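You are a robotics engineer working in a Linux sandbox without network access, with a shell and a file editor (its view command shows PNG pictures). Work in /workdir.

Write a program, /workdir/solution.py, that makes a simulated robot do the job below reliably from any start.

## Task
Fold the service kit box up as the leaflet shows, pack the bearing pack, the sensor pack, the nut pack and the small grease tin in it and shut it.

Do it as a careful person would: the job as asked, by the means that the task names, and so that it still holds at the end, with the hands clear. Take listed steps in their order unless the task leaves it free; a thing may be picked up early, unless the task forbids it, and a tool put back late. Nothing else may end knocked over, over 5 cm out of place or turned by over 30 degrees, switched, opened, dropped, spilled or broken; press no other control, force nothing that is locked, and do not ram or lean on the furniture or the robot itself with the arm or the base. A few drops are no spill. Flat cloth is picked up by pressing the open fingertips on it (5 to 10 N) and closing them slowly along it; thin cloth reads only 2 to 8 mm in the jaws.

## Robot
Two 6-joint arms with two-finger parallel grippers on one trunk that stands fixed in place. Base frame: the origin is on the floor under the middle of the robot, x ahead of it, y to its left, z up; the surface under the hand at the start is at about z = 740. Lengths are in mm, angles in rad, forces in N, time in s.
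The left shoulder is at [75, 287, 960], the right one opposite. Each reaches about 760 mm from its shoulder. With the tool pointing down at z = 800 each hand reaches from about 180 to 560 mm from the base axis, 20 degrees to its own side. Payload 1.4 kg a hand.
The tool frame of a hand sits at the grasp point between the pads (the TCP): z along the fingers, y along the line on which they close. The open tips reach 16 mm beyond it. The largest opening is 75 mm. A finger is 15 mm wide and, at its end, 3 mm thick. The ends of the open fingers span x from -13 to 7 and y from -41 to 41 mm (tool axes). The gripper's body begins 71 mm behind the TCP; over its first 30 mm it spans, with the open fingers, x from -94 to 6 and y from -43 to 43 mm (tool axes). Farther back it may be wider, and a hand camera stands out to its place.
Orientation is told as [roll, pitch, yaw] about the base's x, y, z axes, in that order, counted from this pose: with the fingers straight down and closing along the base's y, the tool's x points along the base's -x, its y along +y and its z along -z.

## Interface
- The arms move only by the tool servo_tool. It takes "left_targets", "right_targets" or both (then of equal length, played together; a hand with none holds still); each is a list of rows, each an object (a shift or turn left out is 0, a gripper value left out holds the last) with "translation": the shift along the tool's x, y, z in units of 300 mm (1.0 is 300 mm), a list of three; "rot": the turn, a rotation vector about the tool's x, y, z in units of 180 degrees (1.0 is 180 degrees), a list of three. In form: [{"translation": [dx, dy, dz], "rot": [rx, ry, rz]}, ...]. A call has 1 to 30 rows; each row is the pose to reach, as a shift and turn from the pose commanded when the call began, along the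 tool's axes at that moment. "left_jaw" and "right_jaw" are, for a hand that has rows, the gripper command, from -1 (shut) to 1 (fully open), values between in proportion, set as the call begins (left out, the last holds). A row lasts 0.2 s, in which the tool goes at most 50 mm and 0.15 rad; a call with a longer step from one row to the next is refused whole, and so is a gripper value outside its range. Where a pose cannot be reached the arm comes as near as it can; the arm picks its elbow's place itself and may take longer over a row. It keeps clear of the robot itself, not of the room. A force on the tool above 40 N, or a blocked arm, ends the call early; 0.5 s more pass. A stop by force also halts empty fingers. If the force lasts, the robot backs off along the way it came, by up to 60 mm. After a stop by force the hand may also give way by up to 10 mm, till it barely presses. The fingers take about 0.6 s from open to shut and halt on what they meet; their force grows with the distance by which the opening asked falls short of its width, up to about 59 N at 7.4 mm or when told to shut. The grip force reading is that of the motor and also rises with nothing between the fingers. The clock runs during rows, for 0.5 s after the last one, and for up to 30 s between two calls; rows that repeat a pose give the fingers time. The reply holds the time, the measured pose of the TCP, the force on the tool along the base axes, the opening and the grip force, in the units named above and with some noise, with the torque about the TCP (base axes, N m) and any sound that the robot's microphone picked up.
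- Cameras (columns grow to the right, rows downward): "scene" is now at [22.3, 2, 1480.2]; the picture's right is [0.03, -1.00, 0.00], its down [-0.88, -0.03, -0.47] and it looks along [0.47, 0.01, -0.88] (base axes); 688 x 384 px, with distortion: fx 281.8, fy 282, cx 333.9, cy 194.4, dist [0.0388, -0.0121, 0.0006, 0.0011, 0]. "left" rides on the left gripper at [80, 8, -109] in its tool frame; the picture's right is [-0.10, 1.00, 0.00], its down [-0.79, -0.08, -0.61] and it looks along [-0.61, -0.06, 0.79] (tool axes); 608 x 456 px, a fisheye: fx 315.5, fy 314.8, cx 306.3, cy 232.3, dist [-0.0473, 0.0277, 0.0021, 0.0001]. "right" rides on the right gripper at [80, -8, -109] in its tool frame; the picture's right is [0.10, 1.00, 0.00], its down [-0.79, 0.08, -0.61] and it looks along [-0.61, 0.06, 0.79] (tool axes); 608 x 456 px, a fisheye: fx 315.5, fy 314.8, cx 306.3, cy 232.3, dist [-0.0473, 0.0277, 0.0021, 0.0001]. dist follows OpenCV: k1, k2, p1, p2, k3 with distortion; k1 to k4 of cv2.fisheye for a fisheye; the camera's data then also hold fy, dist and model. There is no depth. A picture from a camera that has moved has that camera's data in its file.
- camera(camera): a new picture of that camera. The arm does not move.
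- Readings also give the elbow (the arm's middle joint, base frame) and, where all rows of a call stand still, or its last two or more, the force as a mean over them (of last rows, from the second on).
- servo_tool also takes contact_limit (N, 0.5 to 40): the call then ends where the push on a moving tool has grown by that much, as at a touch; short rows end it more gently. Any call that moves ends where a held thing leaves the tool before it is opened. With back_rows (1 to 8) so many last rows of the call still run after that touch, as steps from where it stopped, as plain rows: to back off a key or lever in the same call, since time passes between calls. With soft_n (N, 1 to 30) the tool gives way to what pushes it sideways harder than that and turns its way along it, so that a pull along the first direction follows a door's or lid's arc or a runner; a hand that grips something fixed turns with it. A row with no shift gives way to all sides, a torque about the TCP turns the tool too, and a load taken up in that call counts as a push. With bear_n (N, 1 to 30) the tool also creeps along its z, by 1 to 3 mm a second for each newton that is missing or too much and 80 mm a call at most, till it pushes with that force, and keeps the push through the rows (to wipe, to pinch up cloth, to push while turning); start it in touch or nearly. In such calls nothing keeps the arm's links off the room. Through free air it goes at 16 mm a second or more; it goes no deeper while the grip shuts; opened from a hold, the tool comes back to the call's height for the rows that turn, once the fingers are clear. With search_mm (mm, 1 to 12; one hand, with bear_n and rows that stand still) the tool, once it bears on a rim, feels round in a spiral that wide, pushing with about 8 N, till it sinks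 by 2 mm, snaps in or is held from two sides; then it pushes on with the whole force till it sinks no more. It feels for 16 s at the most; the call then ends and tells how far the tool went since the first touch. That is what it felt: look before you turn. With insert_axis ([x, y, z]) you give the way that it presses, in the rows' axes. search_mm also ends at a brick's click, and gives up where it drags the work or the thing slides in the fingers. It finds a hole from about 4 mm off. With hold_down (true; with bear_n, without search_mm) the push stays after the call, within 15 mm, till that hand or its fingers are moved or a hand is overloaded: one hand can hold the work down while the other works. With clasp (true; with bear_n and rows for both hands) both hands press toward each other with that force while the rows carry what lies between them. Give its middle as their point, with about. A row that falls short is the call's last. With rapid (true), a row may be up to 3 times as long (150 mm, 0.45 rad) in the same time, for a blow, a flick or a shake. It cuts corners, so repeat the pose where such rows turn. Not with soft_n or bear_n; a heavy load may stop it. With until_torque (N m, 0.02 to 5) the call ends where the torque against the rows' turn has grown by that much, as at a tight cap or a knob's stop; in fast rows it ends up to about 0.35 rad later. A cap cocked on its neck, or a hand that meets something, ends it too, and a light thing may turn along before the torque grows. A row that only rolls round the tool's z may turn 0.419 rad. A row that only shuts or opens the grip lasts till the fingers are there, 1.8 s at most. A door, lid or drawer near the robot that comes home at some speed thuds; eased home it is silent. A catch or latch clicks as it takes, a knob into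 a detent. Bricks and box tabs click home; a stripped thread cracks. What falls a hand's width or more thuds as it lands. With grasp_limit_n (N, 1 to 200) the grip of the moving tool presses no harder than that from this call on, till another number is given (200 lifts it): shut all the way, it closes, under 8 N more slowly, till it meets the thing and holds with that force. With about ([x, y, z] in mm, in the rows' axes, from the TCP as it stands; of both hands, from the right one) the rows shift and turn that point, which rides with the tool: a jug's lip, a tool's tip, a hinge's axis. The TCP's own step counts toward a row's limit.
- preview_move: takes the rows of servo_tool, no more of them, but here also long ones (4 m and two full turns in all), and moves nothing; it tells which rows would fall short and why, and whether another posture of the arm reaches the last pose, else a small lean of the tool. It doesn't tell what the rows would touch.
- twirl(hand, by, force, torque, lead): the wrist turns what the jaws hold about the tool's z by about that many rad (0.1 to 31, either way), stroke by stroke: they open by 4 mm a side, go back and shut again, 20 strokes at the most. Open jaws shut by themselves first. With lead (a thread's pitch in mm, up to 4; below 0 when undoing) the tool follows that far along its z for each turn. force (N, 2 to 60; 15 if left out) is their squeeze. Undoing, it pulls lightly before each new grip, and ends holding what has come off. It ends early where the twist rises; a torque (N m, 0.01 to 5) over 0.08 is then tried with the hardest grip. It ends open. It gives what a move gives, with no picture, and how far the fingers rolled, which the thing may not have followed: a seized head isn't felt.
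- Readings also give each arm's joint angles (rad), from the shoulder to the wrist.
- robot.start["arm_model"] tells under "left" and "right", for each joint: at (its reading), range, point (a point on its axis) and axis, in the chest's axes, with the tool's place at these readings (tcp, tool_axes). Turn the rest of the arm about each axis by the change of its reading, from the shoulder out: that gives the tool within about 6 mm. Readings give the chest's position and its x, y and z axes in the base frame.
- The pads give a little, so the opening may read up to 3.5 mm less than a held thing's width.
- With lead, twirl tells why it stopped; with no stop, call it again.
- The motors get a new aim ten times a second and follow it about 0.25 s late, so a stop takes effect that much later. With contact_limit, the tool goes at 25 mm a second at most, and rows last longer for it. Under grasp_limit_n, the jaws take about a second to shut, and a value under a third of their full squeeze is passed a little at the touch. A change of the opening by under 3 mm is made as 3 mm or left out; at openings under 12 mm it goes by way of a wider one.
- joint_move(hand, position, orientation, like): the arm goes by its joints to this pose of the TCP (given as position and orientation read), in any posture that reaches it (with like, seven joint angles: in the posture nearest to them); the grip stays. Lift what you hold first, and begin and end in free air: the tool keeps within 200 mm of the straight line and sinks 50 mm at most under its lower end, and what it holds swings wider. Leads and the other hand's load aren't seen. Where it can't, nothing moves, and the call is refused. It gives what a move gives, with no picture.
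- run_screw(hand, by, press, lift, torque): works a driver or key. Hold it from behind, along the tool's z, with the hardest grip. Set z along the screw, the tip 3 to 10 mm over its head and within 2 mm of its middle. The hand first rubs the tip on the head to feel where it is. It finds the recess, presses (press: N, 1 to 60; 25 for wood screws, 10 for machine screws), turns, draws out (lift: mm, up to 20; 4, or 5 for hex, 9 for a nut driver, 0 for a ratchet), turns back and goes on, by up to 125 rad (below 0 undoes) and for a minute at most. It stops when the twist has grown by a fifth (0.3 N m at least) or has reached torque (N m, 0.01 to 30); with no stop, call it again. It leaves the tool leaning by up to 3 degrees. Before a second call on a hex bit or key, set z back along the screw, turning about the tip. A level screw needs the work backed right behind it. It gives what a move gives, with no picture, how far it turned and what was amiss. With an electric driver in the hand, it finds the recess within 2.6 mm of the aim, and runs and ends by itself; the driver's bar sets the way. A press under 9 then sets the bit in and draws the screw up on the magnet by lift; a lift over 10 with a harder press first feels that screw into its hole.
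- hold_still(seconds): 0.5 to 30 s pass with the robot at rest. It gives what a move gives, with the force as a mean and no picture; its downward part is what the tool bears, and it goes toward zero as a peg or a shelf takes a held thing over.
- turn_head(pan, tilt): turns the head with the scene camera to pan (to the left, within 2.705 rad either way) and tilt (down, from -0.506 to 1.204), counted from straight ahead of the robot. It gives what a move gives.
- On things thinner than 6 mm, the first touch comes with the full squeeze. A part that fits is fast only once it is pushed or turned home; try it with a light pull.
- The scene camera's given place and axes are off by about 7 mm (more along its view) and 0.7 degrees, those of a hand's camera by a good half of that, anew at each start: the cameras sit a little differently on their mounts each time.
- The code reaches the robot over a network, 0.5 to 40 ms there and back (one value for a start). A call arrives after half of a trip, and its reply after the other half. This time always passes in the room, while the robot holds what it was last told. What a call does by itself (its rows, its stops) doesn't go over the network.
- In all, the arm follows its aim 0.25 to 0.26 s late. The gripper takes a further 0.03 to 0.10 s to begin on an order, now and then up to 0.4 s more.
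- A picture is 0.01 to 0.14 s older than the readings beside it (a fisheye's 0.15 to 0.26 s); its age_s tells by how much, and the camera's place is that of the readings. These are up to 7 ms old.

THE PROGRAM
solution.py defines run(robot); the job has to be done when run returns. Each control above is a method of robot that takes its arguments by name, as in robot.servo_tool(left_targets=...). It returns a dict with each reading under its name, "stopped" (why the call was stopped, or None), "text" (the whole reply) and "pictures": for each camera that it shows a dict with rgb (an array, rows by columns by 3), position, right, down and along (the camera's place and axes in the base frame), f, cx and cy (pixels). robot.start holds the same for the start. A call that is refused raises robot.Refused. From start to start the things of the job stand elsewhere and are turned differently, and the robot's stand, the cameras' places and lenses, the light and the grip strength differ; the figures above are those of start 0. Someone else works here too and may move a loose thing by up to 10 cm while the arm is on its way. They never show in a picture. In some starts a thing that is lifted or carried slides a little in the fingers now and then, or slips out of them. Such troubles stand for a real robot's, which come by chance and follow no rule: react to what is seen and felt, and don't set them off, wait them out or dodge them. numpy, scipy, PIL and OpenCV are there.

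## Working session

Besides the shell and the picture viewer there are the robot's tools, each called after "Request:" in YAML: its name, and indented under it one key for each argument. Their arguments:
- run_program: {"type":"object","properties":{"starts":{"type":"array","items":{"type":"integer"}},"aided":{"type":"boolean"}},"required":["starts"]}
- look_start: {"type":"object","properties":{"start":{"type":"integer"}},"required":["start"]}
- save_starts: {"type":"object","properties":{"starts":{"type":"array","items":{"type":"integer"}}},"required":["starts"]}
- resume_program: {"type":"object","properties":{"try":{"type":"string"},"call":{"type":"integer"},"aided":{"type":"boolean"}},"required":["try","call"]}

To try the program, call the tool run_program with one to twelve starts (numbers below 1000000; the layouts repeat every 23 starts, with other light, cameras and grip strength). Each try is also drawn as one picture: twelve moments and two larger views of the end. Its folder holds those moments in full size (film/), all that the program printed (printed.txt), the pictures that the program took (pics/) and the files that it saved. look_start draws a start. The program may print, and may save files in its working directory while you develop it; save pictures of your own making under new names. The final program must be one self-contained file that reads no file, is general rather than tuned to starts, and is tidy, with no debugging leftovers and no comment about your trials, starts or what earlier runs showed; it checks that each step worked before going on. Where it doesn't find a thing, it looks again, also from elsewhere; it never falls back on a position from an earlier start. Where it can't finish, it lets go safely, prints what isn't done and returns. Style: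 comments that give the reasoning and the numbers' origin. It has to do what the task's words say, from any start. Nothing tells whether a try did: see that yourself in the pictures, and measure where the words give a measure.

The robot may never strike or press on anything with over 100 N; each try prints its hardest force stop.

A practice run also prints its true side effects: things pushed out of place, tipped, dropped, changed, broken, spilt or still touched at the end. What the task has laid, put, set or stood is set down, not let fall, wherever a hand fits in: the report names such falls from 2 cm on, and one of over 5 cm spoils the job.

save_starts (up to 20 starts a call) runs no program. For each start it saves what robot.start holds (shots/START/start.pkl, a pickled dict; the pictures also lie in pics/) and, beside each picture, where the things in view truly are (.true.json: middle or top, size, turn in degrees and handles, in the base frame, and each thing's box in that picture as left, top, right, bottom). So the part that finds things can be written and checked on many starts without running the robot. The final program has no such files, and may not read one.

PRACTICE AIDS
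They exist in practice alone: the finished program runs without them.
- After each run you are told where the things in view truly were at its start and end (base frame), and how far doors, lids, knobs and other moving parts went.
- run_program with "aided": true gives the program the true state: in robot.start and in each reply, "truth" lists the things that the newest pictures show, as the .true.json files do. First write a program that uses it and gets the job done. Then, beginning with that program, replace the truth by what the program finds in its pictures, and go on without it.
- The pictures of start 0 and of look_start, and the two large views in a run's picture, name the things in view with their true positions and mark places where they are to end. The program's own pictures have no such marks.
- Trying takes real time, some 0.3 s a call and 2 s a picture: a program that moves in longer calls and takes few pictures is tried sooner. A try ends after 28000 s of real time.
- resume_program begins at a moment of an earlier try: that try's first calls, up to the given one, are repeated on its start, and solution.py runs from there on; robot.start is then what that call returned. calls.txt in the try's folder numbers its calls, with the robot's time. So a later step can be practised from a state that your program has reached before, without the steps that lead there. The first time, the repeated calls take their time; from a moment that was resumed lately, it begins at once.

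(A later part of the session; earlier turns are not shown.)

```bash
cd /workdir; cat src/g_job.py; cat dev/probe.py dev/mk.sh
```

```text
# ---------------------------------------------------------------- the job

# Where the box may be put for a work: y and yaw (degrees), the best first. Worked out from the arms' reach and
# joint limits, so that one place serves as many works in a row as can be.
FAR_SIDE = [(120, 25), (160, 20), (60, 35), (160, 35), (60, -35)]
FRONT = [(55, -12), (45, -22), (20, -10), (20, -22), (65, -24), (0, 0), (60, -34), (-20, -10)]
FAR_WING = [(30, 20), (0, 28), (60, 28), (0, 10), (30, 38)]
NEAR_WING = [(20, -10), (0, 0), (0, -20), (40, 10)]
LID = [(30, 10), (30, 20), (0, 0), (80, 0), (30, -15)]
ENOUGH = 5                         # the merit from which a work is done where the box lies


class Job:
    def __init__(self, robot):
        self.robot, self.eyes = robot, Eyes(robot)
        self.arms = self.eyes.arms
        self.space = Space(self.arms, self.eyes)
        self.locked, self.attempts = False, Counter()

    def count(self, what, most):
        self.attempts[what] += 1
        if self.attempts[what] > most:
            raise Defeat(f"the {what} has not worked")

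    def clear_view(self):
        for hand in HANDS:
            self.space.park(hand)

    def find_blank(self):
        self.clear_view()
        for pan, tilt in ((0.12, 1.1), (0.4, 1.0), (-0.3, 1.0), (0.1, 0.8)):
            self.arms.take(self.robot.turn_head(pan=pan, tilt=tilt))
            if self.eyes.survey():
                break
        else:
            raise Defeat("the flat box is not to be seen")
        # Two views from each hand teach the filter most of that arm's errors.
        for hand in HANDS:
            for wanted in ((0.4, 0, -1), (-0.3, 0.5 * SIGN[hand], -1)):
                if self.space.view(hand, self.eyes.box.base[:3, 3], wanted):
                    self.eyes.glance(hand)
            self.space.park(hand)
        self.eyes.map_table(self.eyes.glance("scene"))

    def find_item(self, item):
        """Look for an item with the head, and then with the hands: where it was, and all over the table."""
        eyes, last, item.pose = self.eyes, item.pose, None
        self.clear_view()
        if eyes.find_items(eyes.glance("scene"), [item]):
            return
        spots = [last[:3, 3]] if last is not None else []
        spots += [eyes.box.base[:3, 3]] * self.locked + [(x, y, TABLE) for y in (-120, -330, 100, 330) for x in (380, 600)]
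        for spot in spots:
            hand = "right" if spot[1] < 50 else "left"
            if self.space.view(hand, np.array(spot), (0.3, 0, -1)) and eyes.find_items(eyes.glance(hand), [item]):
                return
        raise Defeat(f"the {item.name} is not to be found")

    def inspect(self, *cameras):
        """Look at the box till its place and the angles of the creases last worked on are clear."""
        eyes = self.eyes
        for camera in cameras:
            eyes.glance(camera)
        if eyes.doubts or eyes.lost:
            eyes.glance("scene")
        for turn_number in range(4):
            if eyes.lost:
                self.clear_view()
                eyes.glance("scene")
            if not eyes.doubts and not eyes.lost:
                return
            C = eyes.box.crease(next(iter(eyes.doubts), "front"))
            hand = OTHER[cameras[-1]] if turn_number % 2 else cameras[-1]
            way = C[:3, 1] * np.sign(C[:3, 1] @ (C[:3, 3] - shoulder(hand))) * (1, 1, 0)
            if self.space.view(hand, C[:3, 3], (way if turn_number < 2 else -0.3 * way) - UP):
                eyes.glance(hand)
        eyes.doubts.clear()

    def assign(self, work, box, at_least=-np.inf):
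        """How a work is best done: merit, hand, its arguments, and those of the other hand's hold; None if it cannot be."""
        space, plan = self.space, partial(work.plan, box)
        options = dict.fromkeys(HANDS, work.options(self.eyes, box))
        choices = {hand: space.choose(hand, options[hand], plan, None, at_least) for hand in HANDS}
        for _ in range(8):
            hand = max(HANDS, key=lambda hand: choices[hand][2] if choices[hand] else -np.inf)
            if choices[hand] is None:
                break
            steps, arguments, merit = choices[hand]
            if work.spots is None:
                return merit, hand, arguments, None
            holds, meanwhile = work.holds(self.eyes, box, steps, OTHER[hand])
            hold = space.choose(OTHER[hand], holds, partial(work.hold_plan, box), space.swept(hand, meanwhile))
            if hold is not None:
                return merit, hand, arguments, hold[1]
            options[hand] = [option for option in options[hand] if option[1] is not arguments]
            choices[hand] = space.choose(hand, options[hand], plan, None, at_least)
        return None

    def carry_out(self, work, merit, hand, arguments, hold):
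        space, eyes, other = self.space, self.eyes, OTHER[hand]
        print(f"== {work}: {hand} {merit:.0f}", [(a if isinstance(a, str) else round(a)) if np.isscalar(a) else a[:, 2].round(1).tolist() for a in arguments], hold and hold[0], f"call {self.robot.n}")  # DEV
        self.count(str(work), 20 if isinstance(work, Drag) else 6)
        before, begun = eyes.box, False
        try:
            if hold is None:
                space.make_room(hand, work.plan(before, *arguments))
            else:
                space.make_room(other, work.hold_plan(before, *hold))
                space.perform(other, space.approach(other, work.hold_plan, hold))
            steps, begun = space.approach(hand, work.plan, arguments), True
            if not work.act(space, hand, steps):
                raise Trouble("the hand was stopped")
        except Trouble as trouble:
            print(f"{work}: {trouble}")
            space.withdraw(hand)
        if hold is not None:
            space.withdraw(other)
        if begun:
            eyes.expect(work.outcome(before), steps[-1].box.base if isinstance(work, Drag) else None)
        self.locked = self.locked or work.locked
        self.inspect(*((hand,) if hold is None else (other, hand)))

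    def place_for(self, work):
        """The place where the box should be put for this work."""
        eyes, best = self.eyes, None
        items, eyes.items = eyes.items, {}                 # those in the way will be moved
        for y, yaw in work.places:
            # As near to the robot as the table allows, but the arms are cramped nearer than x = 405.
            x = next(x for x in range(405, 600, 5) if on_map(eyes.from_edge, [(x, y)])[0] > 100 or x > 590)
            goal = on_table(x, y, np.radians(yaw))
            gaps = [on_map(eyes.to_leaflet, np.argwhere(footprint(box)) * CELL + MAP_CORNER).min() for box in way_to(eyes.box, goal)]
            choice = min(gaps) >= min(gaps[0] - 4, 5) and self.assign(work, eyes.box.but(base=goal), best[0] if best else -np.inf)
            if choice:
                best = choice[0], goal
                if choice[0] > 2 * ENOUGH:
                    break
        eyes.items = items
        return best

    def move_box(self, goal):
        eyes = self.eyes
        taken = np.any([footprint(box) for box in way_to(eyes.box, goal)], 0)
        if not self.locked:
            # The flat front's corners, 203 mm from the floor's middle, will swing about all the places in FRONT.
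            taken |= np.hypot(MAP[..., 0] - goal[0, 3], np.minimum(MAP[..., 1] - FRONT[0][0], 0)) < 203
        room = distance_to(taken) - 20
        for item in sorted(eyes.items.values(), key=lambda item: 0 if item.pose is None else item.pose[1, 3]):
            while not item.packed and (item.pose is None or on_map(room, apply(item.pose, item.rim(0))).min() < -8):
                self.carry(item, lambda: spare_places(item, eyes, room))
        for _ in range(4):
            drag = Drag(goal)
            choice = self.assign(drag, eyes.box)
            if choice is None:
                raise Defeat("the box cannot be moved to where the arms reach it")
            self.carry_out(drag, *choice)
            shift, angle = separation(goal, eyes.box.base)
            if shift < 12 and angle < 0.08:
                return

    def advance(self, works):
        """Do the one of these works that suits best as the box lies, or else move the box for the first."""
        choices = [(self.assign(work, self.eyes.box), work) for work in works]
        choice, work = max(choices, key=lambda entry: entry[0][0] if entry[0] else -np.inf)
        if (choice is None or choice[0] < ENOUGH) and max(self.eyes.box.angles[side] for side in SIDES) > 55:
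            place = self.place_for(works[0])
            if place is not None and (choice is None or place[0] > choice[0] + ENOUGH):
                self.count(f"placing for the {works[0]}", 4)
                return self.move_box(place[1])
        if choice is None:
            raise Defeat(f"the arms have no way to do the {works[0]}")
        self.carry_out(work, *choice)

    def folds_left(self):
        """The works that may come next, by the leaflet's steps and the angles that the creases have kept."""
        angle = self.eyes.box.angles

        def upright(name, least, places):
            # From 13 degrees on, an edge is far enough off the table for a finger to push it.
            return [] if angle[name] >= least else [(Pinch if angle[name] < 13 else Sweep)(name, places)]

        if not self.locked:
            sides = upright("side+", 65, FAR_SIDE) + upright("side-", 65, FAR_SIDE)
            ears = [Twist(name, FAR_SIDE if "back" in name else FRONT) for name in ("back ear+", "front ear+", "front ear-", "back ear-") if angle[name] < 70]
            front = (Roll("inner wall", FRONT) if angle["front"] > 30 else
                     Sweep("front", FRONT) if angle["top"] + angle["inner"] + angle["front"] > 17 else Pinch("top", FRONT))
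            return sides or ears or [front]
        if angle["back"] < 15:
            # The wings and the flap can only be got off the table while the lid still lies on it.
            return (upright("wing-", 75, NEAR_WING) + upright("flap", 13, LID) + upright("wing+", 75, FAR_WING)) or [Sweep("back", LID)]
        return [Bend("flap", LID)] if angle["flap"] < 55 else []

    def choose_carry(self, item, goals):
        """The best hand, grasp and goal for moving an item; None if there are none."""
        space, box, best = self.space, self.eyes.box, (-np.inf, None)
        pose, item.pose = item.pose, None                  # it is no obstacle to the fingers that take it
        for hand in HANDS:
            picks = [(space.ease(hand, pick_plan(box, pose, *grasp)), cost, grasp) for cost, grasp in grasps(item)]
            for ease, cost, grasp in sorted((pick for pick in picks if pick[0] is not None), key=lambda pick: pick[1] - pick[0])[:8]:
                if ease - cost > best[0]:
                    put = space.choose(hand, [(extra + cost, (goal,)) for extra, goal in goals], partial(put_plan, box, pose, *grasp), None, best[0])
                    if put is not None:
                        best = min(put[2], ease - cost), (hand, grasp, put[1][0])
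        item.pose = pose
        return best[1]

    def carry(self, item, goals):
        """Take an item to the best of the places that `goals` gives; False if none is within reach as it lies."""
        space, eyes, arms = self.space, self.eyes, self.arms
        self.count(f"carrying of the {item.name}", 10)
        if item.pose is None:
            self.find_item(item)
        choice = self.choose_carry(item, goals())
        if choice is None:
            return False
        hand, grasp, goal = choice
        print(f"== carry {item.name}: {hand} z {grasp[0].pose[:3, 2].round(2)} {item.pose[:2, 3]} -> {goal[:3, 3]} call {self.robot.n}")  # DEV
        try:
            before, steps = item.pose, pick_plan(eyes.box, item.pose, *grasp)
            space.make_room(hand, steps + put_plan(eyes.box, before, *grasp, goal))
            space.travel(hand, steps[0].key.pose, 75)
            if not eyes.find_items(eyes.glance(hand), [item], 130):
                self.find_item(item)
                return True
            item.pose = item.turned_like(before)
            shift, angle = separation(before, item.pose)
            if shift > 25 or angle > 0.35:
                return True
            pose, item.pose = item.pose, None
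            space.perform(hand, pick_plan(eyes.box, pose, *grasp))
            eyes.note("grasp", hand)  # DEV
            item.pose, arms.carrying = pose, True
            if abs(arms.opening(hand) - grasp[1]) > 7 or not space.perform(hand, put_plan(eyes.box, pose, *grasp, goal)):
                raise Trouble("it is not held")
            item.pose = goal
        except Trouble as trouble:
            print(f"{item.name}: {trouble}")
            space.withdraw(hand, 90)
        arms.carrying = False
        if not eyes.find_items(eyes.glance(hand), [item], 150):
            self.find_item(item)
        return True

    def pack(self):
        eyes = self.eyes
        for name in SLOTS:
            item = eyes.items[name]
            while not item.packed:
                if not self.carry(item, lambda: slots(item, eyes)):
                    # A grasp that reaches far is too slanted for the box: bring the item nearer first.
                    if not self.carry(item, lambda: spare_places(item, eyes, distance_to(footprint(eyes.box)) - 40)):
                        raise Defeat(f"the {name} is out of reach")

    def is_shut(self):
        angle = self.eyes.box.angles
        return angle["back"] > 80 and angle["back"] + angle["lid"] > 174 and angle["flap"] > 75

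    def run(self):
        if not self.attempts:  # DEV
            self.find_blank()
        while self.folds_left():
            self.advance(self.folds_left())
        self.pack()
        while not self.is_shut():
            self.advance([Shut("lid", LID)])
        self.clear_view()


import pickle, time
np.set_printoptions(precision=1, suppress=True, linewidth=190)
NAMES = {"left side": "side-", "right side": "side+", "left front ear": "front ear-", "right front ear": "front ear+", "left back ear": "back ear-",
         "right back ear": "back ear+", "front wall": "front", "wall top": "top", "inner wall": "inner", "back wall": "back", "lid": "lid", "lid flap": "flap",
         "left lid wing": "wing-", "right lid wing": "wing+"}
SHORT = {n: "".join(w[0] for w in n.rstrip("+-").split()) + n[len(n.rstrip("+-")):] for n in CREASES}
SHORT["flap"] = "fl"; VERBOSE = []; LOG = []; TRUTH = {}; FRESH = {}


class Spy:
    """Passes calls on, keeps the truth of aided runs and logs pictures."""
    def __init__(self, robot):
        self.robot, self.start, self.Refused, self.n, self.last = robot, robot.start, robot.Refused, 0, robot.start
        self.keep(robot.start)
        pickle.dump(dict(robot.start), open("start.pkl", "wb")); self.t0 = time.time()
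    def keep(self, r):
        for t in r.get("truth", []): TRUTH[NAMES.get(t["name"].replace("service kit box ", ""), t["name"])] = t
        FRESH.clear(); FRESH.update({NAMES.get(t["name"].replace("service kit box ", ""), t["name"]): t for t in r.get("truth", [])})
        if "left_position" in r: self.last = r
    def __getattr__(self, name):
        def call(**k):
            r = getattr(self.robot, name)(**k); self.n += 1; self.keep(r); return r
        return call


def true_box():
    t = TRUTH.get("service kit box")
    return t and np.array([*t["centre"][:2], t["yaw"]])


_picture = Eyes.picture
def picture(self, camera):
    before = pickle.dumps((self.belief.mean, self.belief.cover, self.belief.mount, self.doubts, self.joints, len(self.pictures)))
    p = _picture(self, camera); self.count = getattr(self, "count", 0) + 1
    data = dict(p.data, rgb=cv2.imencode(".png", p.data["rgb"])[1])
    with open("log.pkl", "ab") as f: pickle.dump((camera, data, {k: v for k, v in self.arms.reply.items() if k != "pictures"}, dict(TRUTH), set(FRESH), before), f)
    return p
Eyes.picture = picture
_glance = Eyes.glance
def glance(self, camera):
    doubts = list(self.doubts); T0 = inverse(self.box.base) @ self.arms.pose(camera) if camera in HANDS else None
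    p = _glance(self, camera); f = self.last[1]; m = self.belief.mean[PLACE]; t = true_box()
    o = f"  #{self.count} {camera[0]} {self.arms.reply['time_s']:.0f}s {f.sum()}/{len(f)}{' LOST' * self.lost}"
    if T0 is not None: o += f" d{(inverse(self.box.base) @ self.arms.pose(camera) - T0)[:3, 3]}"
    if t is not None: o += f" e[{m[0] - t[0]:.0f} {m[1] - t[1]:.0f} {(np.degrees(m[2] / 200) - t[2] + 180) % 360 - 180:.0f}]"
    o += "".join(f" {SHORT[n]}={self.box.angles[n]:.0f}{'?' * (n in self.doubts)}" + (f"({FRESH[n]['now']:.0f})" if n in FRESH else "") for n in CREASES
                 if n in doubts or n in self.doubts or (n in FRESH and abs(FRESH[n]["now"] - self.box.angles[n]) > 6))
    LOG.append(o)
    if self.lost or re.search(r"=", o): print(o)
    return p
Eyes.glance = glance
def note(self, tag, hand=None):
    o = f"{tag} {self.arms.reply['time_s']:.0f}s call {self.robot.n} " + " ".join(f"{SHORT[n]}={FRESH[n]['now']:.0f}" for n in CREASES if n in FRESH and abs(FRESH[n]["now"] - self.box.angles[n]) > 4)
    if hand:
        B = inverse(self.box.base);k = self.arms.key[hand];r = self.arms.reply
        o += f" | {hand[0]} {apply(B @ self.arms.pose(hand), k.point)} want {apply(B @ k.pose, k.point)} F {turn(B, r[hand + '_contact_force'])} w {r[hand + '_opening']} {r[hand + '_gripper_force']}"
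    print(o)
Eyes.note = note


def snapshot(job):
    e, a = job.eyes, job.arms
    state = dict(belief=(e.belief.mean, e.belief.cover, e.belief.mount), maps=(e.to_leaflet.astype(np.float16), e.from_edge.astype(np.float16)), tc=e.table_colours, joints=e.joints,
                 items={n: (i.pose, i.packed) for n, i in e.items.items()}, arms=(a.command, a.goal, a.play, a.trim, a.jaw, a.clicks, {k: v for k, v in a.reply.items() if k != "pictures"}),
                 grip=job.space.grip, locked=job.locked, n=job.robot.n, truth=dict(TRUTH))
    with open(f"state_{job.robot.n}.pkl", "wb") as f: pickle.dump(state, f)


def restore(robot, state):
    job = Job.__new__(Job); e = job.eyes = Eyes.__new__(Eyes); a = job.arms = e.arms = Arms.__new__(Arms)
    job.robot = e.robot = a.robot = robot; e.belief = Belief(); e.belief.mean, e.belief.cover, e.belief.mount = state["belief"]; e.box = e.belief.box()
    e.to_leaflet, e.from_edge = (m.astype(np.float32) for m in state["maps"]); e.table_colours, e.joints = state["tc"], state["joints"]
    e.items = {name: Item(name) for name in ITEMS}; e.doubts, e.lost, e.pictures = {}, False, []
    for n, i in e.items.items(): i.pose, i.packed = state["items"][n]
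    a.command, a.goal, a.play, a.trim, a.jaw, a.clicks, a.reply = state["arms"]; a.errors, a.carrying = e.errors, False
    a.key = {h: Key(a.pose(h)) for h in HANDS}
    job.space = Space(a, e); job.space.grip = state["grip"]; job.locked, job.attempts = state["locked"], Counter(resumed=1); robot.n = state["n"]; TRUTH.update(state["truth"])
    return job


def wrap(name):
    plain = getattr(Job, name)
    def method(self, *a):
        snapshot(self)
        if name == "advance" and any(STOP_AT and re.search(STOP_AT, str(w)) for w in a[0]): raise Defeat("stop here")
        print(f"-- {name} call {self.robot.n} {self.arms.reply['time_s']:.0f}s real {time.time() - self.robot.t0:.0f}s box {self.eyes.belief.mean[PLACE] * (1, 1, 0.2865)}")
        return plain(self, *a)
    setattr(Job, name, method)
wrap("advance"); wrap("carry")
STATE = None; STOP_AT = None


def run(robot):
    import base64, zlib, traceback
    robot = Spy(robot)
    job = restore(robot, pickle.loads(zlib.decompress(base64.b64decode(STATE)))) if STATE else Job(robot)
    try:
        job.run(); print("DONE")
    except Exception as x:
        print("FAILED", repr(x), "" if isinstance(x, Defeat) else traceback.format_exc()[-900:])
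    open("glances.txt", "w").write("\n".join(LOG))
    print(f"end call {robot.n} {job.arms.reply['time_s']:.0f}s real {time.time() - robot.t0:.0f}s cpu {time.process_time():.0f}s")
# mk.sh [run call] : builds solution.py, with the state of that run at that call for resuming
cd /workdir; cat src/a_*.py src/b_*.py src/c_*.py src/d_*.py src/e[1-4]_*.py src/f_fold.py src/f2_carry.py src/g_job.py > dev/all.py; cat dev/all.py dev/probe.py dev/exp.py > solution.py
if [ -n "$1" ]; then python3 -c "
import base64,zlib
print('STATE =',base64.b64encode(zlib.compress(open('runs/$1/state_$2.pkl','rb').read())))" >> solution.py; fi
python3 -m pyflakes solution.py 2>/dev/null | head
```

```bash
cd /workdir; cat src/c_arms.py src/d_space.py
```

```text
# ---------------------------------------------------------------- moving the arms
# The joints are springs with friction. To exert a force, the aim is set off by the joints' give under it,
# and to get where it is told, each joint is aimed beyond its goal by the play that friction leaves.

STIFFNESS = np.array([80, 80, 80, 10, 10, 10.0])               # N m / rad, from lag against force readings
PLAY = np.array([0.004, 0.009, 0.008, 0.006, 0.004, 0.006])     # rad, from lag in free air
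AIM_LOW, AIM_HIGH = Q_LOW - (0, 0, 0.1, 0, 0, 0) + 0.005, Q_HIGH - 0.005
ROW_TIME = 0.2


class Key:
    """A pose of a hand, with the force that it is to exert at a point of the tool."""

    def __init__(self, pose, force=(0, 0, 0), point=(0, 0, TIP)):
        self.pose, self.force, self.point = pose, np.asarray(force, float), np.asarray(point, float)

    def pushing(self, force):
        return Key(self.pose, force, self.point)

    def shifted(self, shift):
        return Key(frame(shift) @ self.pose, (0, 0, 0), self.point)


def key_at(base, place, R, point=(0, 0, TIP), force=(0, 0, 0)):
    """The key that has a point of the tool at a place; place, R and force are in the frame `base`."""
    return Key(base @ frame(np.asarray(place, float) - R @ point, R), turn(base, force), point)


def short_rows(paths):
    """The poses that follow the first one of each path, with more between them where needed: a row may be 50 mm and 0.15 rad long."""
    rows = {hand: [] for hand in paths}
    for legs in zip(*(zip(poses, poses[1:]) for poses in paths.values())):
        count = int((np.array([separation(a, b) for a, b in legs]) / (48, 0.145)).max()) + 1
        for hand, (a, b) in zip(paths, legs):
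            rows[hand] += [blend(a, b, (i + 1) / count) for i in range(count)]
    return rows


class Arms:
    def __init__(self, robot, errors):
        self.robot, self.errors, self.reply = robot, errors, robot.start
        self.carrying, self.clicks = False, 0
        self.command, self.goal, self.play, self.trim, self.key = {}, {}, {}, {}, {}
        self.jaw = {hand: self.opening(hand) for hand in HANDS}
        for hand in HANDS:
            self.restart(hand)

    def restart(self, hand):
        """Go on from where the hand stands, as the robot does after a call that ended early."""
        self.command[hand] = read_pose(self.reply, hand)
        self.goal[hand], self.play[hand], self.trim[hand] = self.joints(hand), np.zeros(6), np.zeros(6)
        self.key[hand] = Key(self.pose(hand))

    def joints(self, hand):
        return solve(hand, read_pose(self.reply, hand))[0]

    def pose(self, hand):
        return true_pose(hand, self.joints(hand), self.errors(hand))

    def opening(self, hand):
        return self.reply[hand + "_opening"]

    def joints_for(self, hand, pose):
        return motor_angles(hand, pose, self.errors(hand))

    def aim(self, hand):
        """The key that the hand was last led to, by what is now known of the arm's errors."""
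        return Key(true_pose(hand, self.goal[hand], self.errors(hand)), self.key[hand].force, self.key[hand].point)

    def move(self, speed=80, spin=40, jaws=None, grip=None, rest=1, **paths):
        """Lead hands through lists of keys, in step, at so many mm and degrees a second."""
        paths = {hand: [self.aim(hand)] + (keys if isinstance(keys, list) else [keys]) for hand, keys in paths.items()}
        rows = {hand: [] for hand in paths}
        for i in range(max(len(keys) for keys in paths.values()) - 1):
            legs = {hand: (keys[min(i, len(keys) - 1)], keys[min(i + 1, len(keys) - 1)]) for hand, keys in paths.items()}
            count = 1
            for a, b in legs.values():
                way = np.linalg.norm(apply(a.pose, b.point) - apply(b.pose, b.point))
                angle = np.degrees(separation(a.pose, b.pose)[1])
                # Forces change by 4 N a row at most, so that nothing is struck.
                count = max(count, way / (speed * ROW_TIME), angle / (spin * ROW_TIME), np.linalg.norm(a.force - b.force) / 4)
            for hand, (a, b) in legs.items():
                for s in np.linspace(0, 1, int(np.ceil(count)) + 1)[1:]:
                    q, room = self.joints_for(hand, blend(a.pose, b.pose, s, b.point))
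                    if room < 0:
                        raise Trouble(f"a pose is out of the {hand} arm's reach")
                    torques = (1 - s) * joint_torques(hand, q, a.force, a.point) + s * joint_torques(hand, q, b.force, b.point)
                    rows[hand].append((q, torques / STIFFNESS + self.trim[hand]))
        for hand, keys in paths.items():
            self.key[hand] = keys[-1]
        return self.play_rows(rows, jaws, grip, rest)

    def lag(self, hand):
        key = self.key[hand]
        return apply(key.pose, key.point) - apply(self.pose(hand), key.point)

    def settle(self, hand, tries=3):
        """Aim past the key by what the hand lags behind it, so that it gets there against friction and light loads."""
        for _ in range(tries):
            if np.linalg.norm(self.lag(hand)) < 1:
                break
            self.trim[hand] = np.clip(self.trim[hand] + 0.8 * (self.goal[hand] - self.joints(hand)), -10 * PLAY - 0.03, 10 * PLAY + 0.03)
            self.move(**{hand: self.key[hand]})

    def move_joints(self, hand, path, jaws=None):
        """Go through free air along a line of joint angles."""
        rows = []
        for a, b in zip([self.goal[hand]] + path[:-1], path):
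            count = int(max(abs(b - a).max() / 0.1, separation(forward(hand, a), forward(hand, b))[0] / 32)) + 1
            rows += [(a + (b - a) * s, np.zeros(6)) for s in np.linspace(0, 1, count + 1)[1:]]
        self.key[hand], self.trim[hand] = Key(true_pose(hand, path[-1], self.errors(hand))), np.zeros(6)
        return self.play_rows({hand: rows}, jaws, None, 2)

    def play_rows(self, rows, jaws, grip, rest):
        """Send rows of (joint angles, give); True if they ran to their end."""
        aims = {hand: [self.command[hand]] for hand in rows}
        for hand, steps in rows.items():
            for q, give in steps + steps[-1:] * rest:
                self.play[hand] = np.clip(self.play[hand] + 3 * (q - self.goal[hand]), -PLAY, PLAY)
                self.goal[hand] = q
                aims[hand].append(forward(hand, np.clip(q + self.play[hand] + give, AIM_LOW, AIM_HIGH)))
        extras = {} if grip is None else {"grasp_limit_n": grip}
        for hand, opening in (jaws or {}).items():
            extras[hand + "_jaw"], self.jaw[hand] = min(opening / 37.5 - 1, 1.0), opening
        aims = short_rows(aims)
        while any(aims.values()):
            for hand, poses in aims.items():
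                steps = [inverse(self.command[hand]) @ T for T in poses[:30]]
                extras[hand + "_targets"] = [{"translation": (T[:3, 3] / 300).tolist(), "rot": (rotvec(T[:3, :3]) / np.pi).tolist()}
                                             for T in steps]
                self.command[hand] = poses[:30][-1]
            self.take(self.robot.servo_tool(**extras))
            extras, stop = {}, self.reply["stopped"] or ""
            if "left the tool" in stop and not self.carrying:
                # Card slides in the fingers by design. The stop has let both arms go slack: take up their forces and go on.
                row = re.search(r"row (\d+)", stop)
                row = max(int(row.group(1)) - 1, 0) if row else len(steps) - 1
                count = len(aims[hand])
                for hand in HANDS:
                    poses = aims.get(hand, [self.command[hand]] * count)[row:]
                    self.command[hand] = read_pose(self.reply, hand)
                    aims[hand] = [blend(self.command[hand], poses[0], s) for s in (0, 0.25, 0.5, 0.75)] + poses
                aims = short_rows(aims)
            elif stop or any("reach" in name for name in self.reply):
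                print("STOP", stop, [self.reply[k] for k in self.reply if "reach" in k])  # DEV
                for hand in HANDS if stop else rows:
                    self.restart(hand)
                return False
            else:
                aims = {hand: poses[30:] for hand, poses in aims.items()}
        return True

    def take(self, reply):
        self.reply = reply
        self.clicks += str(reply.get("heard")).count("click")
        if reply.get("heard"): print("heard", reply["heard"])  # DEV

    def wait(self, seconds):
        self.take(self.robot.hold_still(seconds=seconds))


# ---------------------------------------------------------------- keeping clear

class Step:
    """A key of a hand, with its opening, the box as it then is, and the panels that its fingers may touch.

    The hand gets there at `speed` (mm/s) and `spin` (degrees/s), and stays for `hold` seconds. With `grip` (N) the
    fingers shut on the way; `opening` then is the width that they are expected to stop at. Along `steer` the key's
    force is only a guess, to be corrected by where the hand gets to.
    """

    def __init__(self, key, opening, box, touching=(), speed=60, spin=35, grip=None, hold=0, steer=None, exact=False):
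        self.key, self.opening, self.box, self.touching = key, opening, box, list(touching)
        self.speed, self.spin, self.grip, self.hold, self.steer, self.exact = speed, spin, grip, hold, steer, exact


def drawn_out(step, way, box=None):
    """The step that has the fingers drawn back along their length."""
    return Step(step.key.shifted(-way * step.key.pose[:3, 2]), step.opening, box or step.box)


def self_clearance(balls, other):
    """The gap beyond what the robot itself insists on: 30 mm to its trunk, 22 between the hands, 62 between the links."""
    least = trunk_gap(balls) - 30
    if other is None:
        return least
    return min(least, ball_gap(*(b + (b > 30) * (0, 0, 0, 20) for b in (balls, other))) - 22)


class Space:
    def __init__(self, arms, eyes):
        self.arms, self.eyes = arms, eyes
        self.grip = dict.fromkeys(HANDS, 200)
        self.chance = np.random.default_rng(0)

    def body(self, hand):
        return arm_balls(hand, self.arms.goal[hand], self.arms.opening(hand))

    def clearance(self, hand, q, pose, opening, box, touching=(), other=None):
        """The least gap between an arm and all else, beyond the margin that each thing needs."""
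        balls = arm_balls(hand, q, opening)
        least = self_clearance(balls, other)
        tool = hand_balls(hand, opening)
        balls[:len(tool)] = place_balls(pose, tool)
        fingers = 2 * len(FINGER)
        gaps = np.vstack([box.gaps(balls), balls[:, 2] - balls[:, 3] - TABLE, self.eyes.other_gaps(balls)])
        gaps[np.append(among(touching), ["table" in touching, False]), :len(tool) if "body" in touching else fingers] = np.inf
        return min(least, gaps[:, :fingers].min() - 2, gaps[:, fingers:].min() - 8)

    def postures(self, hand, key):
        """The motor angles for a key, those that are aimed at to get its force, and the room to the limits."""
        q, room = self.arms.joints_for(hand, key.pose)
        if room < 0 or not key.force.any():
            return q, q, room
        aim = q + joint_torques(hand, q, key.force, key.point) / STIFFNESS
        return q, aim, min(room, joint_room(aim) + 0.04, 0.5 - abs(aim - q).max())

    def ease(self, hand, steps, other=None, at_least=0):
        """How comfortably a hand can do these steps: 0 just about, 45 at best; None if worse than at_least."""
        joints, reach, clear = [], 25, 20
        for step in steps:
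            q, aim, room = self.postures(hand, step.key)
            reach = min(reach, 100 * room - 4)
            if reach < 0 or reach + clear < at_least or (joints and abs(q - joints[-1][0]).max() > 2):
                return None
            joints.append((q, aim))
        for (q, aim), step in zip(joints, steps):
            clear = min(clear, self.clearance(hand, q, step.key.pose, step.opening, step.box, step.touching, other))
            if aim is not q:
                # The robot judges its own body's safety by the aim.
                clear = min(clear, self_clearance(arm_balls(hand, aim, step.opening), other))
            if clear < 0 or reach + clear < at_least:
                return None
        return reach + clear

    def choose(self, hand, options, plan, other=None, merit=-np.inf):
        """Of the options (cost, arguments of plan), the best one's steps, arguments and merit; None if none has this merit."""
        best = None
        for cost, arguments in sorted(options, key=lambda option: option[0]):
            if 45 - cost <= merit:
                break
            steps = plan(*arguments)
            ease = self.ease(hand, steps, other, merit + cost)
            if ease is not None:
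                merit = ease - cost
                best = steps, arguments, merit
        return best

    def swept(self, hand, steps):
        return np.vstack([arm_balls(hand, q, step.opening) for step in steps
                          for q in self.postures(hand, step.key)[:1 + step.key.force.any()]])

    def route(self, hand, goal, opening):
        """Joint angles that lead clear of everything to the goal: straight, or by two trees that grow together."""
        start, other, errors = self.arms.goal[hand], self.body(OTHER[hand]), self.eyes.errors(hand)

        def gap(q):
            return self.clearance(hand, q, true_pose(hand, q, errors), opening, self.eyes.box, (), other)

        ends = [(q, gap(q)) for q in (start, goal)]

        def free(a, b):
            for s in self.chance.permutation(np.linspace(0, 1, int(abs(b - a).max() / 0.04) + 2)):
                q = a + (b - a) * s
                # The margin is 15 mm, but only grows slowly from what the two ends have.
                if gap(q) < min(15, *(clear - 2 + 15 * abs(q - end).max() for end, clear in ends)):
                    return False
            return True

        trees = [[start]], [[goal]]
        for attempt in range(400):
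            first, second = trees[attempt % 2], trees[1 - attempt % 2]
            if attempt:
                lift = self.chance.uniform(0, 0.5) * np.array([0, -1, 0, 1, 0, 0])
                q = first[0][0] + (second[0][0] - first[0][0]) * self.chance.uniform(0, 0.6) + lift
                q = np.clip(q + self.chance.normal(0, 0.05 + attempt / 400, 6), Q_LOW + 0.05, Q_HIGH - 0.05)
                branch = min(first, key=lambda path: np.linalg.norm(path[-1] - q))
                if not free(branch[-1], q):
                    continue
                first.append(branch + [q])
            for branch in sorted(second, key=lambda path: np.linalg.norm(path[-1] - first[-1][-1]))[:2]:
                if free(first[-1][-1], branch[-1]):
                    path = (first[-1] + branch[::-1])[::-1 if attempt % 2 else 1]
                    short = [0]
                    while short[-1] < len(path) - 1:
                        short.append(next(i for i in range(len(path) - 1, 0, -1)
                                          if i == short[-1] + 1 or free(path[short[-1]], path[i])))
                    return [path[i] for i in short[1:]]
        raise Trouble(f"the {hand} arm finds no free way")

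    def travel(self, hand, pose, opening):
        """Take a hand through free air to a pose."""
        for _ in range(3):
            goal, room = self.arms.joints_for(hand, pose)
            if room < 0:
                raise Trouble(f"a pose is out of the {hand} arm's reach")
            path = self.route(hand, goal, max(opening, self.arms.opening(hand)))
            if self.arms.move_joints(hand, path, {hand: opening} if opening != self.arms.jaw[hand] else None):
                return
        raise Trouble(f"the {hand} arm is stopped on its way")

    def approach(self, hand, plan, arguments):
        """Go to where a plan begins and look: gives its steps for the box as the hand's own camera sees it."""
        before = self.eyes.box
        first = plan(before, *arguments)[0]
        self.travel(hand, first.key.pose, first.opening)
        self.eyes.glance(hand)
        shift, angle = separation(before.base, self.eyes.box.base)
        bend = max(abs(before.angles[name] - self.eyes.box.angles[name]) for name in CREASES)
        if self.eyes.lost or shift > 15 or angle > 0.1 or bend > 15:
            raise Trouble("the box is not as it was")
        return plan(self.eyes.box, *arguments)

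    def withdraw(self, hand, way=55):
        """Stop pressing, let go, and draw the fingers out along their length, or else upward."""
        key = self.arms.aim(hand).pushing((0, 0, 0))
        holds = self.arms.jaw[hand] < self.arms.opening(hand) - 1.5
        self.arms.move(jaws={hand: min(self.arms.opening(hand) + 16, 75)} if holds else None, rest=4 if holds else 0, **{hand: key})
        for shift in (-way * key.pose[:3, 2], way * UP, way * unit(shoulder(hand) + 300 * UP - key.pose[:3, 3])):
            if self.arms.joints_for(hand, key.shifted(shift).pose)[1] > 0.02:
                return self.arms.move(**{hand: key.shifted(shift)})

    def perform(self, hand, steps):
        """Do steps, as many as may be in one move; True if none was stopped."""
        keys, extra = [], 0.0
        for step, following in zip(steps, steps[1:] + [None]):
            if step.steer is not None:
                extra = self.steer(hand, step, extra)
                continue
            keys.append(step.key)
            jaw = 0 if step.grip else step.opening
            grip = step.grip or 200              # 200 N lifts the limit
            changes = abs(jaw - self.arms.jaw[hand]) > 1 or grip != self.grip[hand]
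            if not changes and not step.hold and not step.exact and following and following.steer is None and (following.speed, following.spin, following.grip) == (step.speed, step.spin, step.grip) \
                    and (step.grip or following.opening == step.opening):
                continue
            self.grip[hand] = grip
            if not self.arms.move(step.speed, step.spin, {hand: jaw} if changes else None, grip if changes else None,
                                  (7 if step.grip else 3) if changes else 1, **{hand: keys}):
                return False
            keys = []
            if step.exact:
                self.arms.settle(hand)
                if VERBOSE: self.eyes.note("exact", hand)  # DEV
            if step.hold:
                self.arms.wait(step.hold)
                self.eyes.note("held", hand)  # DEV
        return True

    def steer(self, hand, step, extra):
        """Push with the step's force and `extra` newtons more; return the extra that it truly needs."""
        key, guess = step.key, step.key.force @ step.steer
        for pause in [0] + [step.hold / 3] * 3 * (step.hold > 0):
            self.arms.move(step.speed, step.spin, rest=1 + int(pause / ROW_TIME), **{hand: key.pushing(key.force + extra * step.steer)})
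            lag = self.arms.lag(hand) @ step.steer
            give = 1000 * (joint_torques(hand, self.arms.goal[hand], step.steer, key.point) ** 2 / STIFFNESS).sum()
            if len(VERBOSE) > 1: self.eyes.note(f"steer {guess:.1f}{extra:+.1f} lag {lag:.1f} give {give:.1f}", hand)  # DEV
            extra = np.clip(extra + 0.7 * lag / max(give, 1), -guess, guess + 2)
        return extra

    def view(self, hand, target, wanted):
        """Bring a hand's camera to look at a point along about this direction; False if it cannot."""
        lens, now = self.eyes.belief.mount[hand][:3, 3], self.arms.pose(hand)
        gaze = unit((-0.35, 0, 0.94))          # in the tool's frame: just above the fingers in the picture

        def plan(R, distance):
            return [Step(Key(frame(target - R @ (lens + distance * gaze), R)), 75, self.eyes.box)]

        options = [(np.degrees(np.arccos(np.clip(R @ gaze @ unit(wanted), -1, 1))) / 1.5 + 4 * separation(now, frame(R=R))[1] + (distance - 290) / 12,
                    (R, distance)) for _, R in leanings(np.eye(4), UP, 0) for distance in (290, 370, 470)]
        choice = self.choose(hand, options, plan)
        if choice is not None:
            self.make_room(hand, choice[0])
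            self.travel(hand, choice[0][0].key.pose, 75)
        return choice is not None

    def make_room(self, hand, steps):
        if self_clearance(self.body(OTHER[hand]), self.swept(hand, steps[::2] + steps[-1:])) < 15:
            self.park(OTHER[hand])

    def park(self, hand):
        """Out to its own side, where it hides nothing from the head's camera and leaves the other arm room."""
        self.travel(hand, frame((300, -470 * SIGN[hand], 1000), axes(-UP, (-1, 0.6 * SIGN[hand], 0))), self.arms.jaw[hand])


def leanings(base, towards, tilt):
    """Tool orientations with their cost; free of cost is leaning the fingers by `tilt` degrees along `towards`."""
    wanted = unit(towards) * sin(tilt) - UP * cos(tilt)
    options = []
    for lean, count in ((0, 1), (15, 6), (30, 12), (45, 12)):
        for around in np.arange(count) * 360 / count:
            z = np.array([sin(lean) * cos(around), sin(lean) * sin(around), -cos(lean)])
            cost = np.degrees(np.arccos(np.clip(z @ wanted, -1, 1))) / 3
            options += [(cost, base[:3, :3] @ axes(z, (cos(roll), sin(roll), 0))) for roll in range(0, 360, 45)]
    return options
```

```bash
cd /workdir; ls runs/064_start12 runs/064_start12/film; tail -40 runs/064_start12/printed.txt | cut -c1-260
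```

```text
runs/064_start12:
calls.txt
film
film.png
glances.txt
log.pkl
pics
printed.txt
solution.py
start.pkl
state_115.pkl
state_132.pkl
state_15.pkl
state_160.pkl
state_178.pkl
state_196.pkl
state_214.pkl
state_230.pkl
state_242.pkl
state_263.pkl
state_27.pkl
state_270.pkl
state_288.pkl
state_309.pkl
state_345.pkl
state_39.pkl
state_63.pkl
state_88.pkl

runs/064_start12/film:
00_0s.png
01_31s.png
02_82s.png
03_135s.png
04_191s.png
05_281s.png
06_355s.png
07_470s.png
08_611s.png
09_684s.png
10_796s.png
11_900s.png
  #66 r 697s 73/90 d[  1.3 -19.5   0.8] e[6 -2 -0] i=53(5) s+=77?(78) be+=85?(86) fe-=165(90)
  #67 l 707s 110/126 d[-2.7  0.6  0.5] e[7 -2 -1] s+=79(78) be+=87(86) fe-=165(90)
-- advance call 263 707s real 890s box [402.   74.6 -12.5]
== sweep of the front: right 33 [0, [0.1, 0.2, -1.0]] (0, 102) call 263
  #68 l 715s 102/146 d[-0.4 -1.9  0.6] e[7 -2 -1] fe-=165(90) w-=17(0)
sweep of the front: the box is not as it was
  #69 l 718s 140/153 d[-0.  -0.3 -0.4] e[7 -2 -1] fe-=165(90) w-=17(0)
  #70 r 718s 43/44 d[-1.1  0.8 -0.1] e[7 -2 -1] fe-=165(90) w-=17(0)
-- advance call 270 718s real 903s box [402.2  74.7 -12.7]
== pinch of the top: left 12 [0, -1, -15, 38] None call 270
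  #71 l 723s 49/57 d[0.1 0.3 0.1] e[7 -2 -1] fe-=165(90)
held 750s call 278 t=3 i=43 fe-=89 | l [ -11.8 -122.8   -3.8] want [   0.  -122.5    2.5] F [-3.  -4.4 24.2] w 43.9 10.0
  #72 l 754s 33/36 d[-5.8 -3.  -0.2] e[4 -5 1] i=19?(21) fe+=96?(90) fe-=165(89)
  #73 s 754s 98/100 e[5 -3 0] i=23(21) fe+=95?(90) fe-=165(89)
  #74 l 760s 103/116 d[-0.3  0.3  0.3] e[6 -3 0] fe+=94?(90) fe-=165(89)
  #75 r 773s 112/127 d[-0.9 -0.8  0.1] e[6 -3 0] fe+=92(90) fe-=165(89) w-=14(0)
-- advance call 288 773s real 963s box [406.9  79.2 -11.9]
== sweep of the front: right 38 [0, [0.1, 0.2, -1.0]] (0, 102) call 288
  #76 l 778s 110/139 d[-0.5  0.3 -0.8] e[6 -3 -0] w-=9(0)
  #77 r 786s 60/71 d[ 0.6 -0.4 -0.5] e[6 -3 -0] w-=9(0)
  #78 l 820s 96/107 d[ 0.3 -1.1  0.2] e[7 -1 0] f=47?(44) i=26?(28) fe-=165(89) w-=9(0)
  #79 r 820s 106/109 d[-0.1  1.7  0.8] e[7 -2 0] f=45(44) i=28(28) fe-=165(89) w-=9(0)
-- advance call 309 820s real 1023s box [408.   79.5 -11.9]
== roll of the inner wall: right 9 [40, -1] (0, 102) call 309
  #80 l 824s 122/141 d[-0.1 -0.7  0.3] e[7 -2 0] fe-=165(89) w-=8(0)
  #81 r 830s 103/117 d[ 0.4 -0.2 -0.2] e[7 -2 0] fe-=165(89)
seat 25 855s call 324 f=126 t=65 s-=42 w-=0 | r [ 74.5 -61.6  63.5] want [ 69.1 -73.2  54.1] F [ 7.7  2.9 25.9] w 0.0 38.5
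seat 29 857s call 325 f=129 t=70 i=22 s-=35 w-=0 | r [ 69.  -62.2  54. ] want [ 69.1 -73.2  54.1] F [ 5.3  2.5 27.6] w 0.0 38.8
seat 33 859s call 326 f=135 t=68 i=13 s-=21 w-=0 | r [ 66.7 -59.7  47.5] want [ 69.1 -73.2  54.1] F [ 8.4  5.3 28.1] w 0.0 39.1
seat 37 860s call 327 f=142 t=63 i=4 s-=-0 fe-=99 w-=0 | r [ 66.3 -57.4  40.6] want [ 69.1 -73.2  54.1] F [ 5.7  6.5 30.1] w 0.0 38.8
seat 41 862s call 328 f=142 t=61 i=6 s-=-0 fe-=98 w-=0 | r [ 65.9 -57.1  39.5] want [ 69.1 -73.2  54.1] F [ 1.5  1.1 34.2] w 0.0 38.5
  #82 l 876s 56/68 d[ 0.  -0.2 -0.1] e[7 -2 0] f=97?(92) t=64?(37) i=83?(27) s+=117? s-=75(13) fe-=147?(55)
  #83 r 876s 111/127 d[ 1.5  0.5 -0.4] e[7 -2 0] f=98(92) t=35?(37) i=75?(27) s+=18? fe-=108?(55)
  #84 s 876s 94/106 e[7 -2 0] f=98(92) t=65?(37) i=80?(27) s+=11 fe-=108?(55)
  #85 r 880s 125/142 d[-0.4  0.2 -0.4] e[7 -3 0] t=59?(37) i=-2?(27) fe-=108(55)
  #86 l 888s 141/157 d[ 0.8  1.1 -1.2] e[6 -3 0] f=99(92) t=51?(37) i=1(27) fe-=108(55)
  #87 r 900s 175/192 d[ 1.2 -0.7  0.8] e[6 -3 0] f=99(92) t=47(37) i=1(27) fe-=108(55)
-- advance call 345 900s real 1124s box [407.3  79.2 -11.9]
FAILED Defeat('the arms have no way to do the pinch of the side+') 
end call 345 900s real 1165s cpu 168s
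```

```bash
cd /workdir; ls runs | tr '\n' ' '; echo; grep -l "click" runs/*/printed.txt | tr '\n' ' '; echo; sed -n 305,335p runs/064_start12/calls.txt | cut -c1-170
```

```text
002_start1 004_start0 005_start0 006_start1 007_start1 008_start1 009_start1 010_start1 011_start1 012_start1 013_start1 014_start1 015_start1 016_start1 017_start1 018_start1 019_start1 020_start1 021_start1 022_start1 023_start1 024_start1 025_start1 026_start1 027_start1 028_start1 029_start1 030_start1 031_start1 032_start1 033_start1 034_start1 035_start1 036_start1 037_start1 038_start1 039_start1 040_start1 041_start1 042_start1 043_start1 044_start1 045_start1 046_start1 047_start1 048_start1 049_start1 050_start1 051_start1 052_start1 053_start1 054_start1 055_start1 056_start1 057_start1 058_start1 059_start1 060_start1 061_start1 062_start10 062_start12 062_start13 062_start15 062_start16 062_start17 062_start18 062_start2 062_start20 062_start22 062_start3 062_start7 063_start0 063_start12 063_start20 064_start0 064_start12 
runs/046_start1/printed.txt runs/047_start1/printed.txt 
305 816.8 s servo_tool
306 818.3 s servo_tool
307 819.9 s servo_tool
308 819.9 s camera
309 820.1 s camera
310 823.5 s servo_tool
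311 823.5 s camera
312 827.7 s servo_tool
313 830.1 s servo_tool
314 830.1 s camera
315 832.0 s servo_tool
316 838.3 s servo_tool
317 840.1 s servo_tool
318 841.6 s servo_tool
319 843.2 s servo_tool
320 844.9 s servo_tool
321 846.5 s servo_tool
322 849.0 s servo_tool
323 853.6 s servo_tool
324 855.3 s servo_tool
325 857.1 s servo_tool
326 858.8 s servo_tool
327 860.4 s servo_tool
328 861.9 s servo_tool
329 864.9 s servo_tool
330 866.4 s servo_tool
331 872.4 s servo_tool
332 873.9 s servo_tool
333 875.5 s servo_tool
334 875.5 s camera
335 876.0 s camera
```

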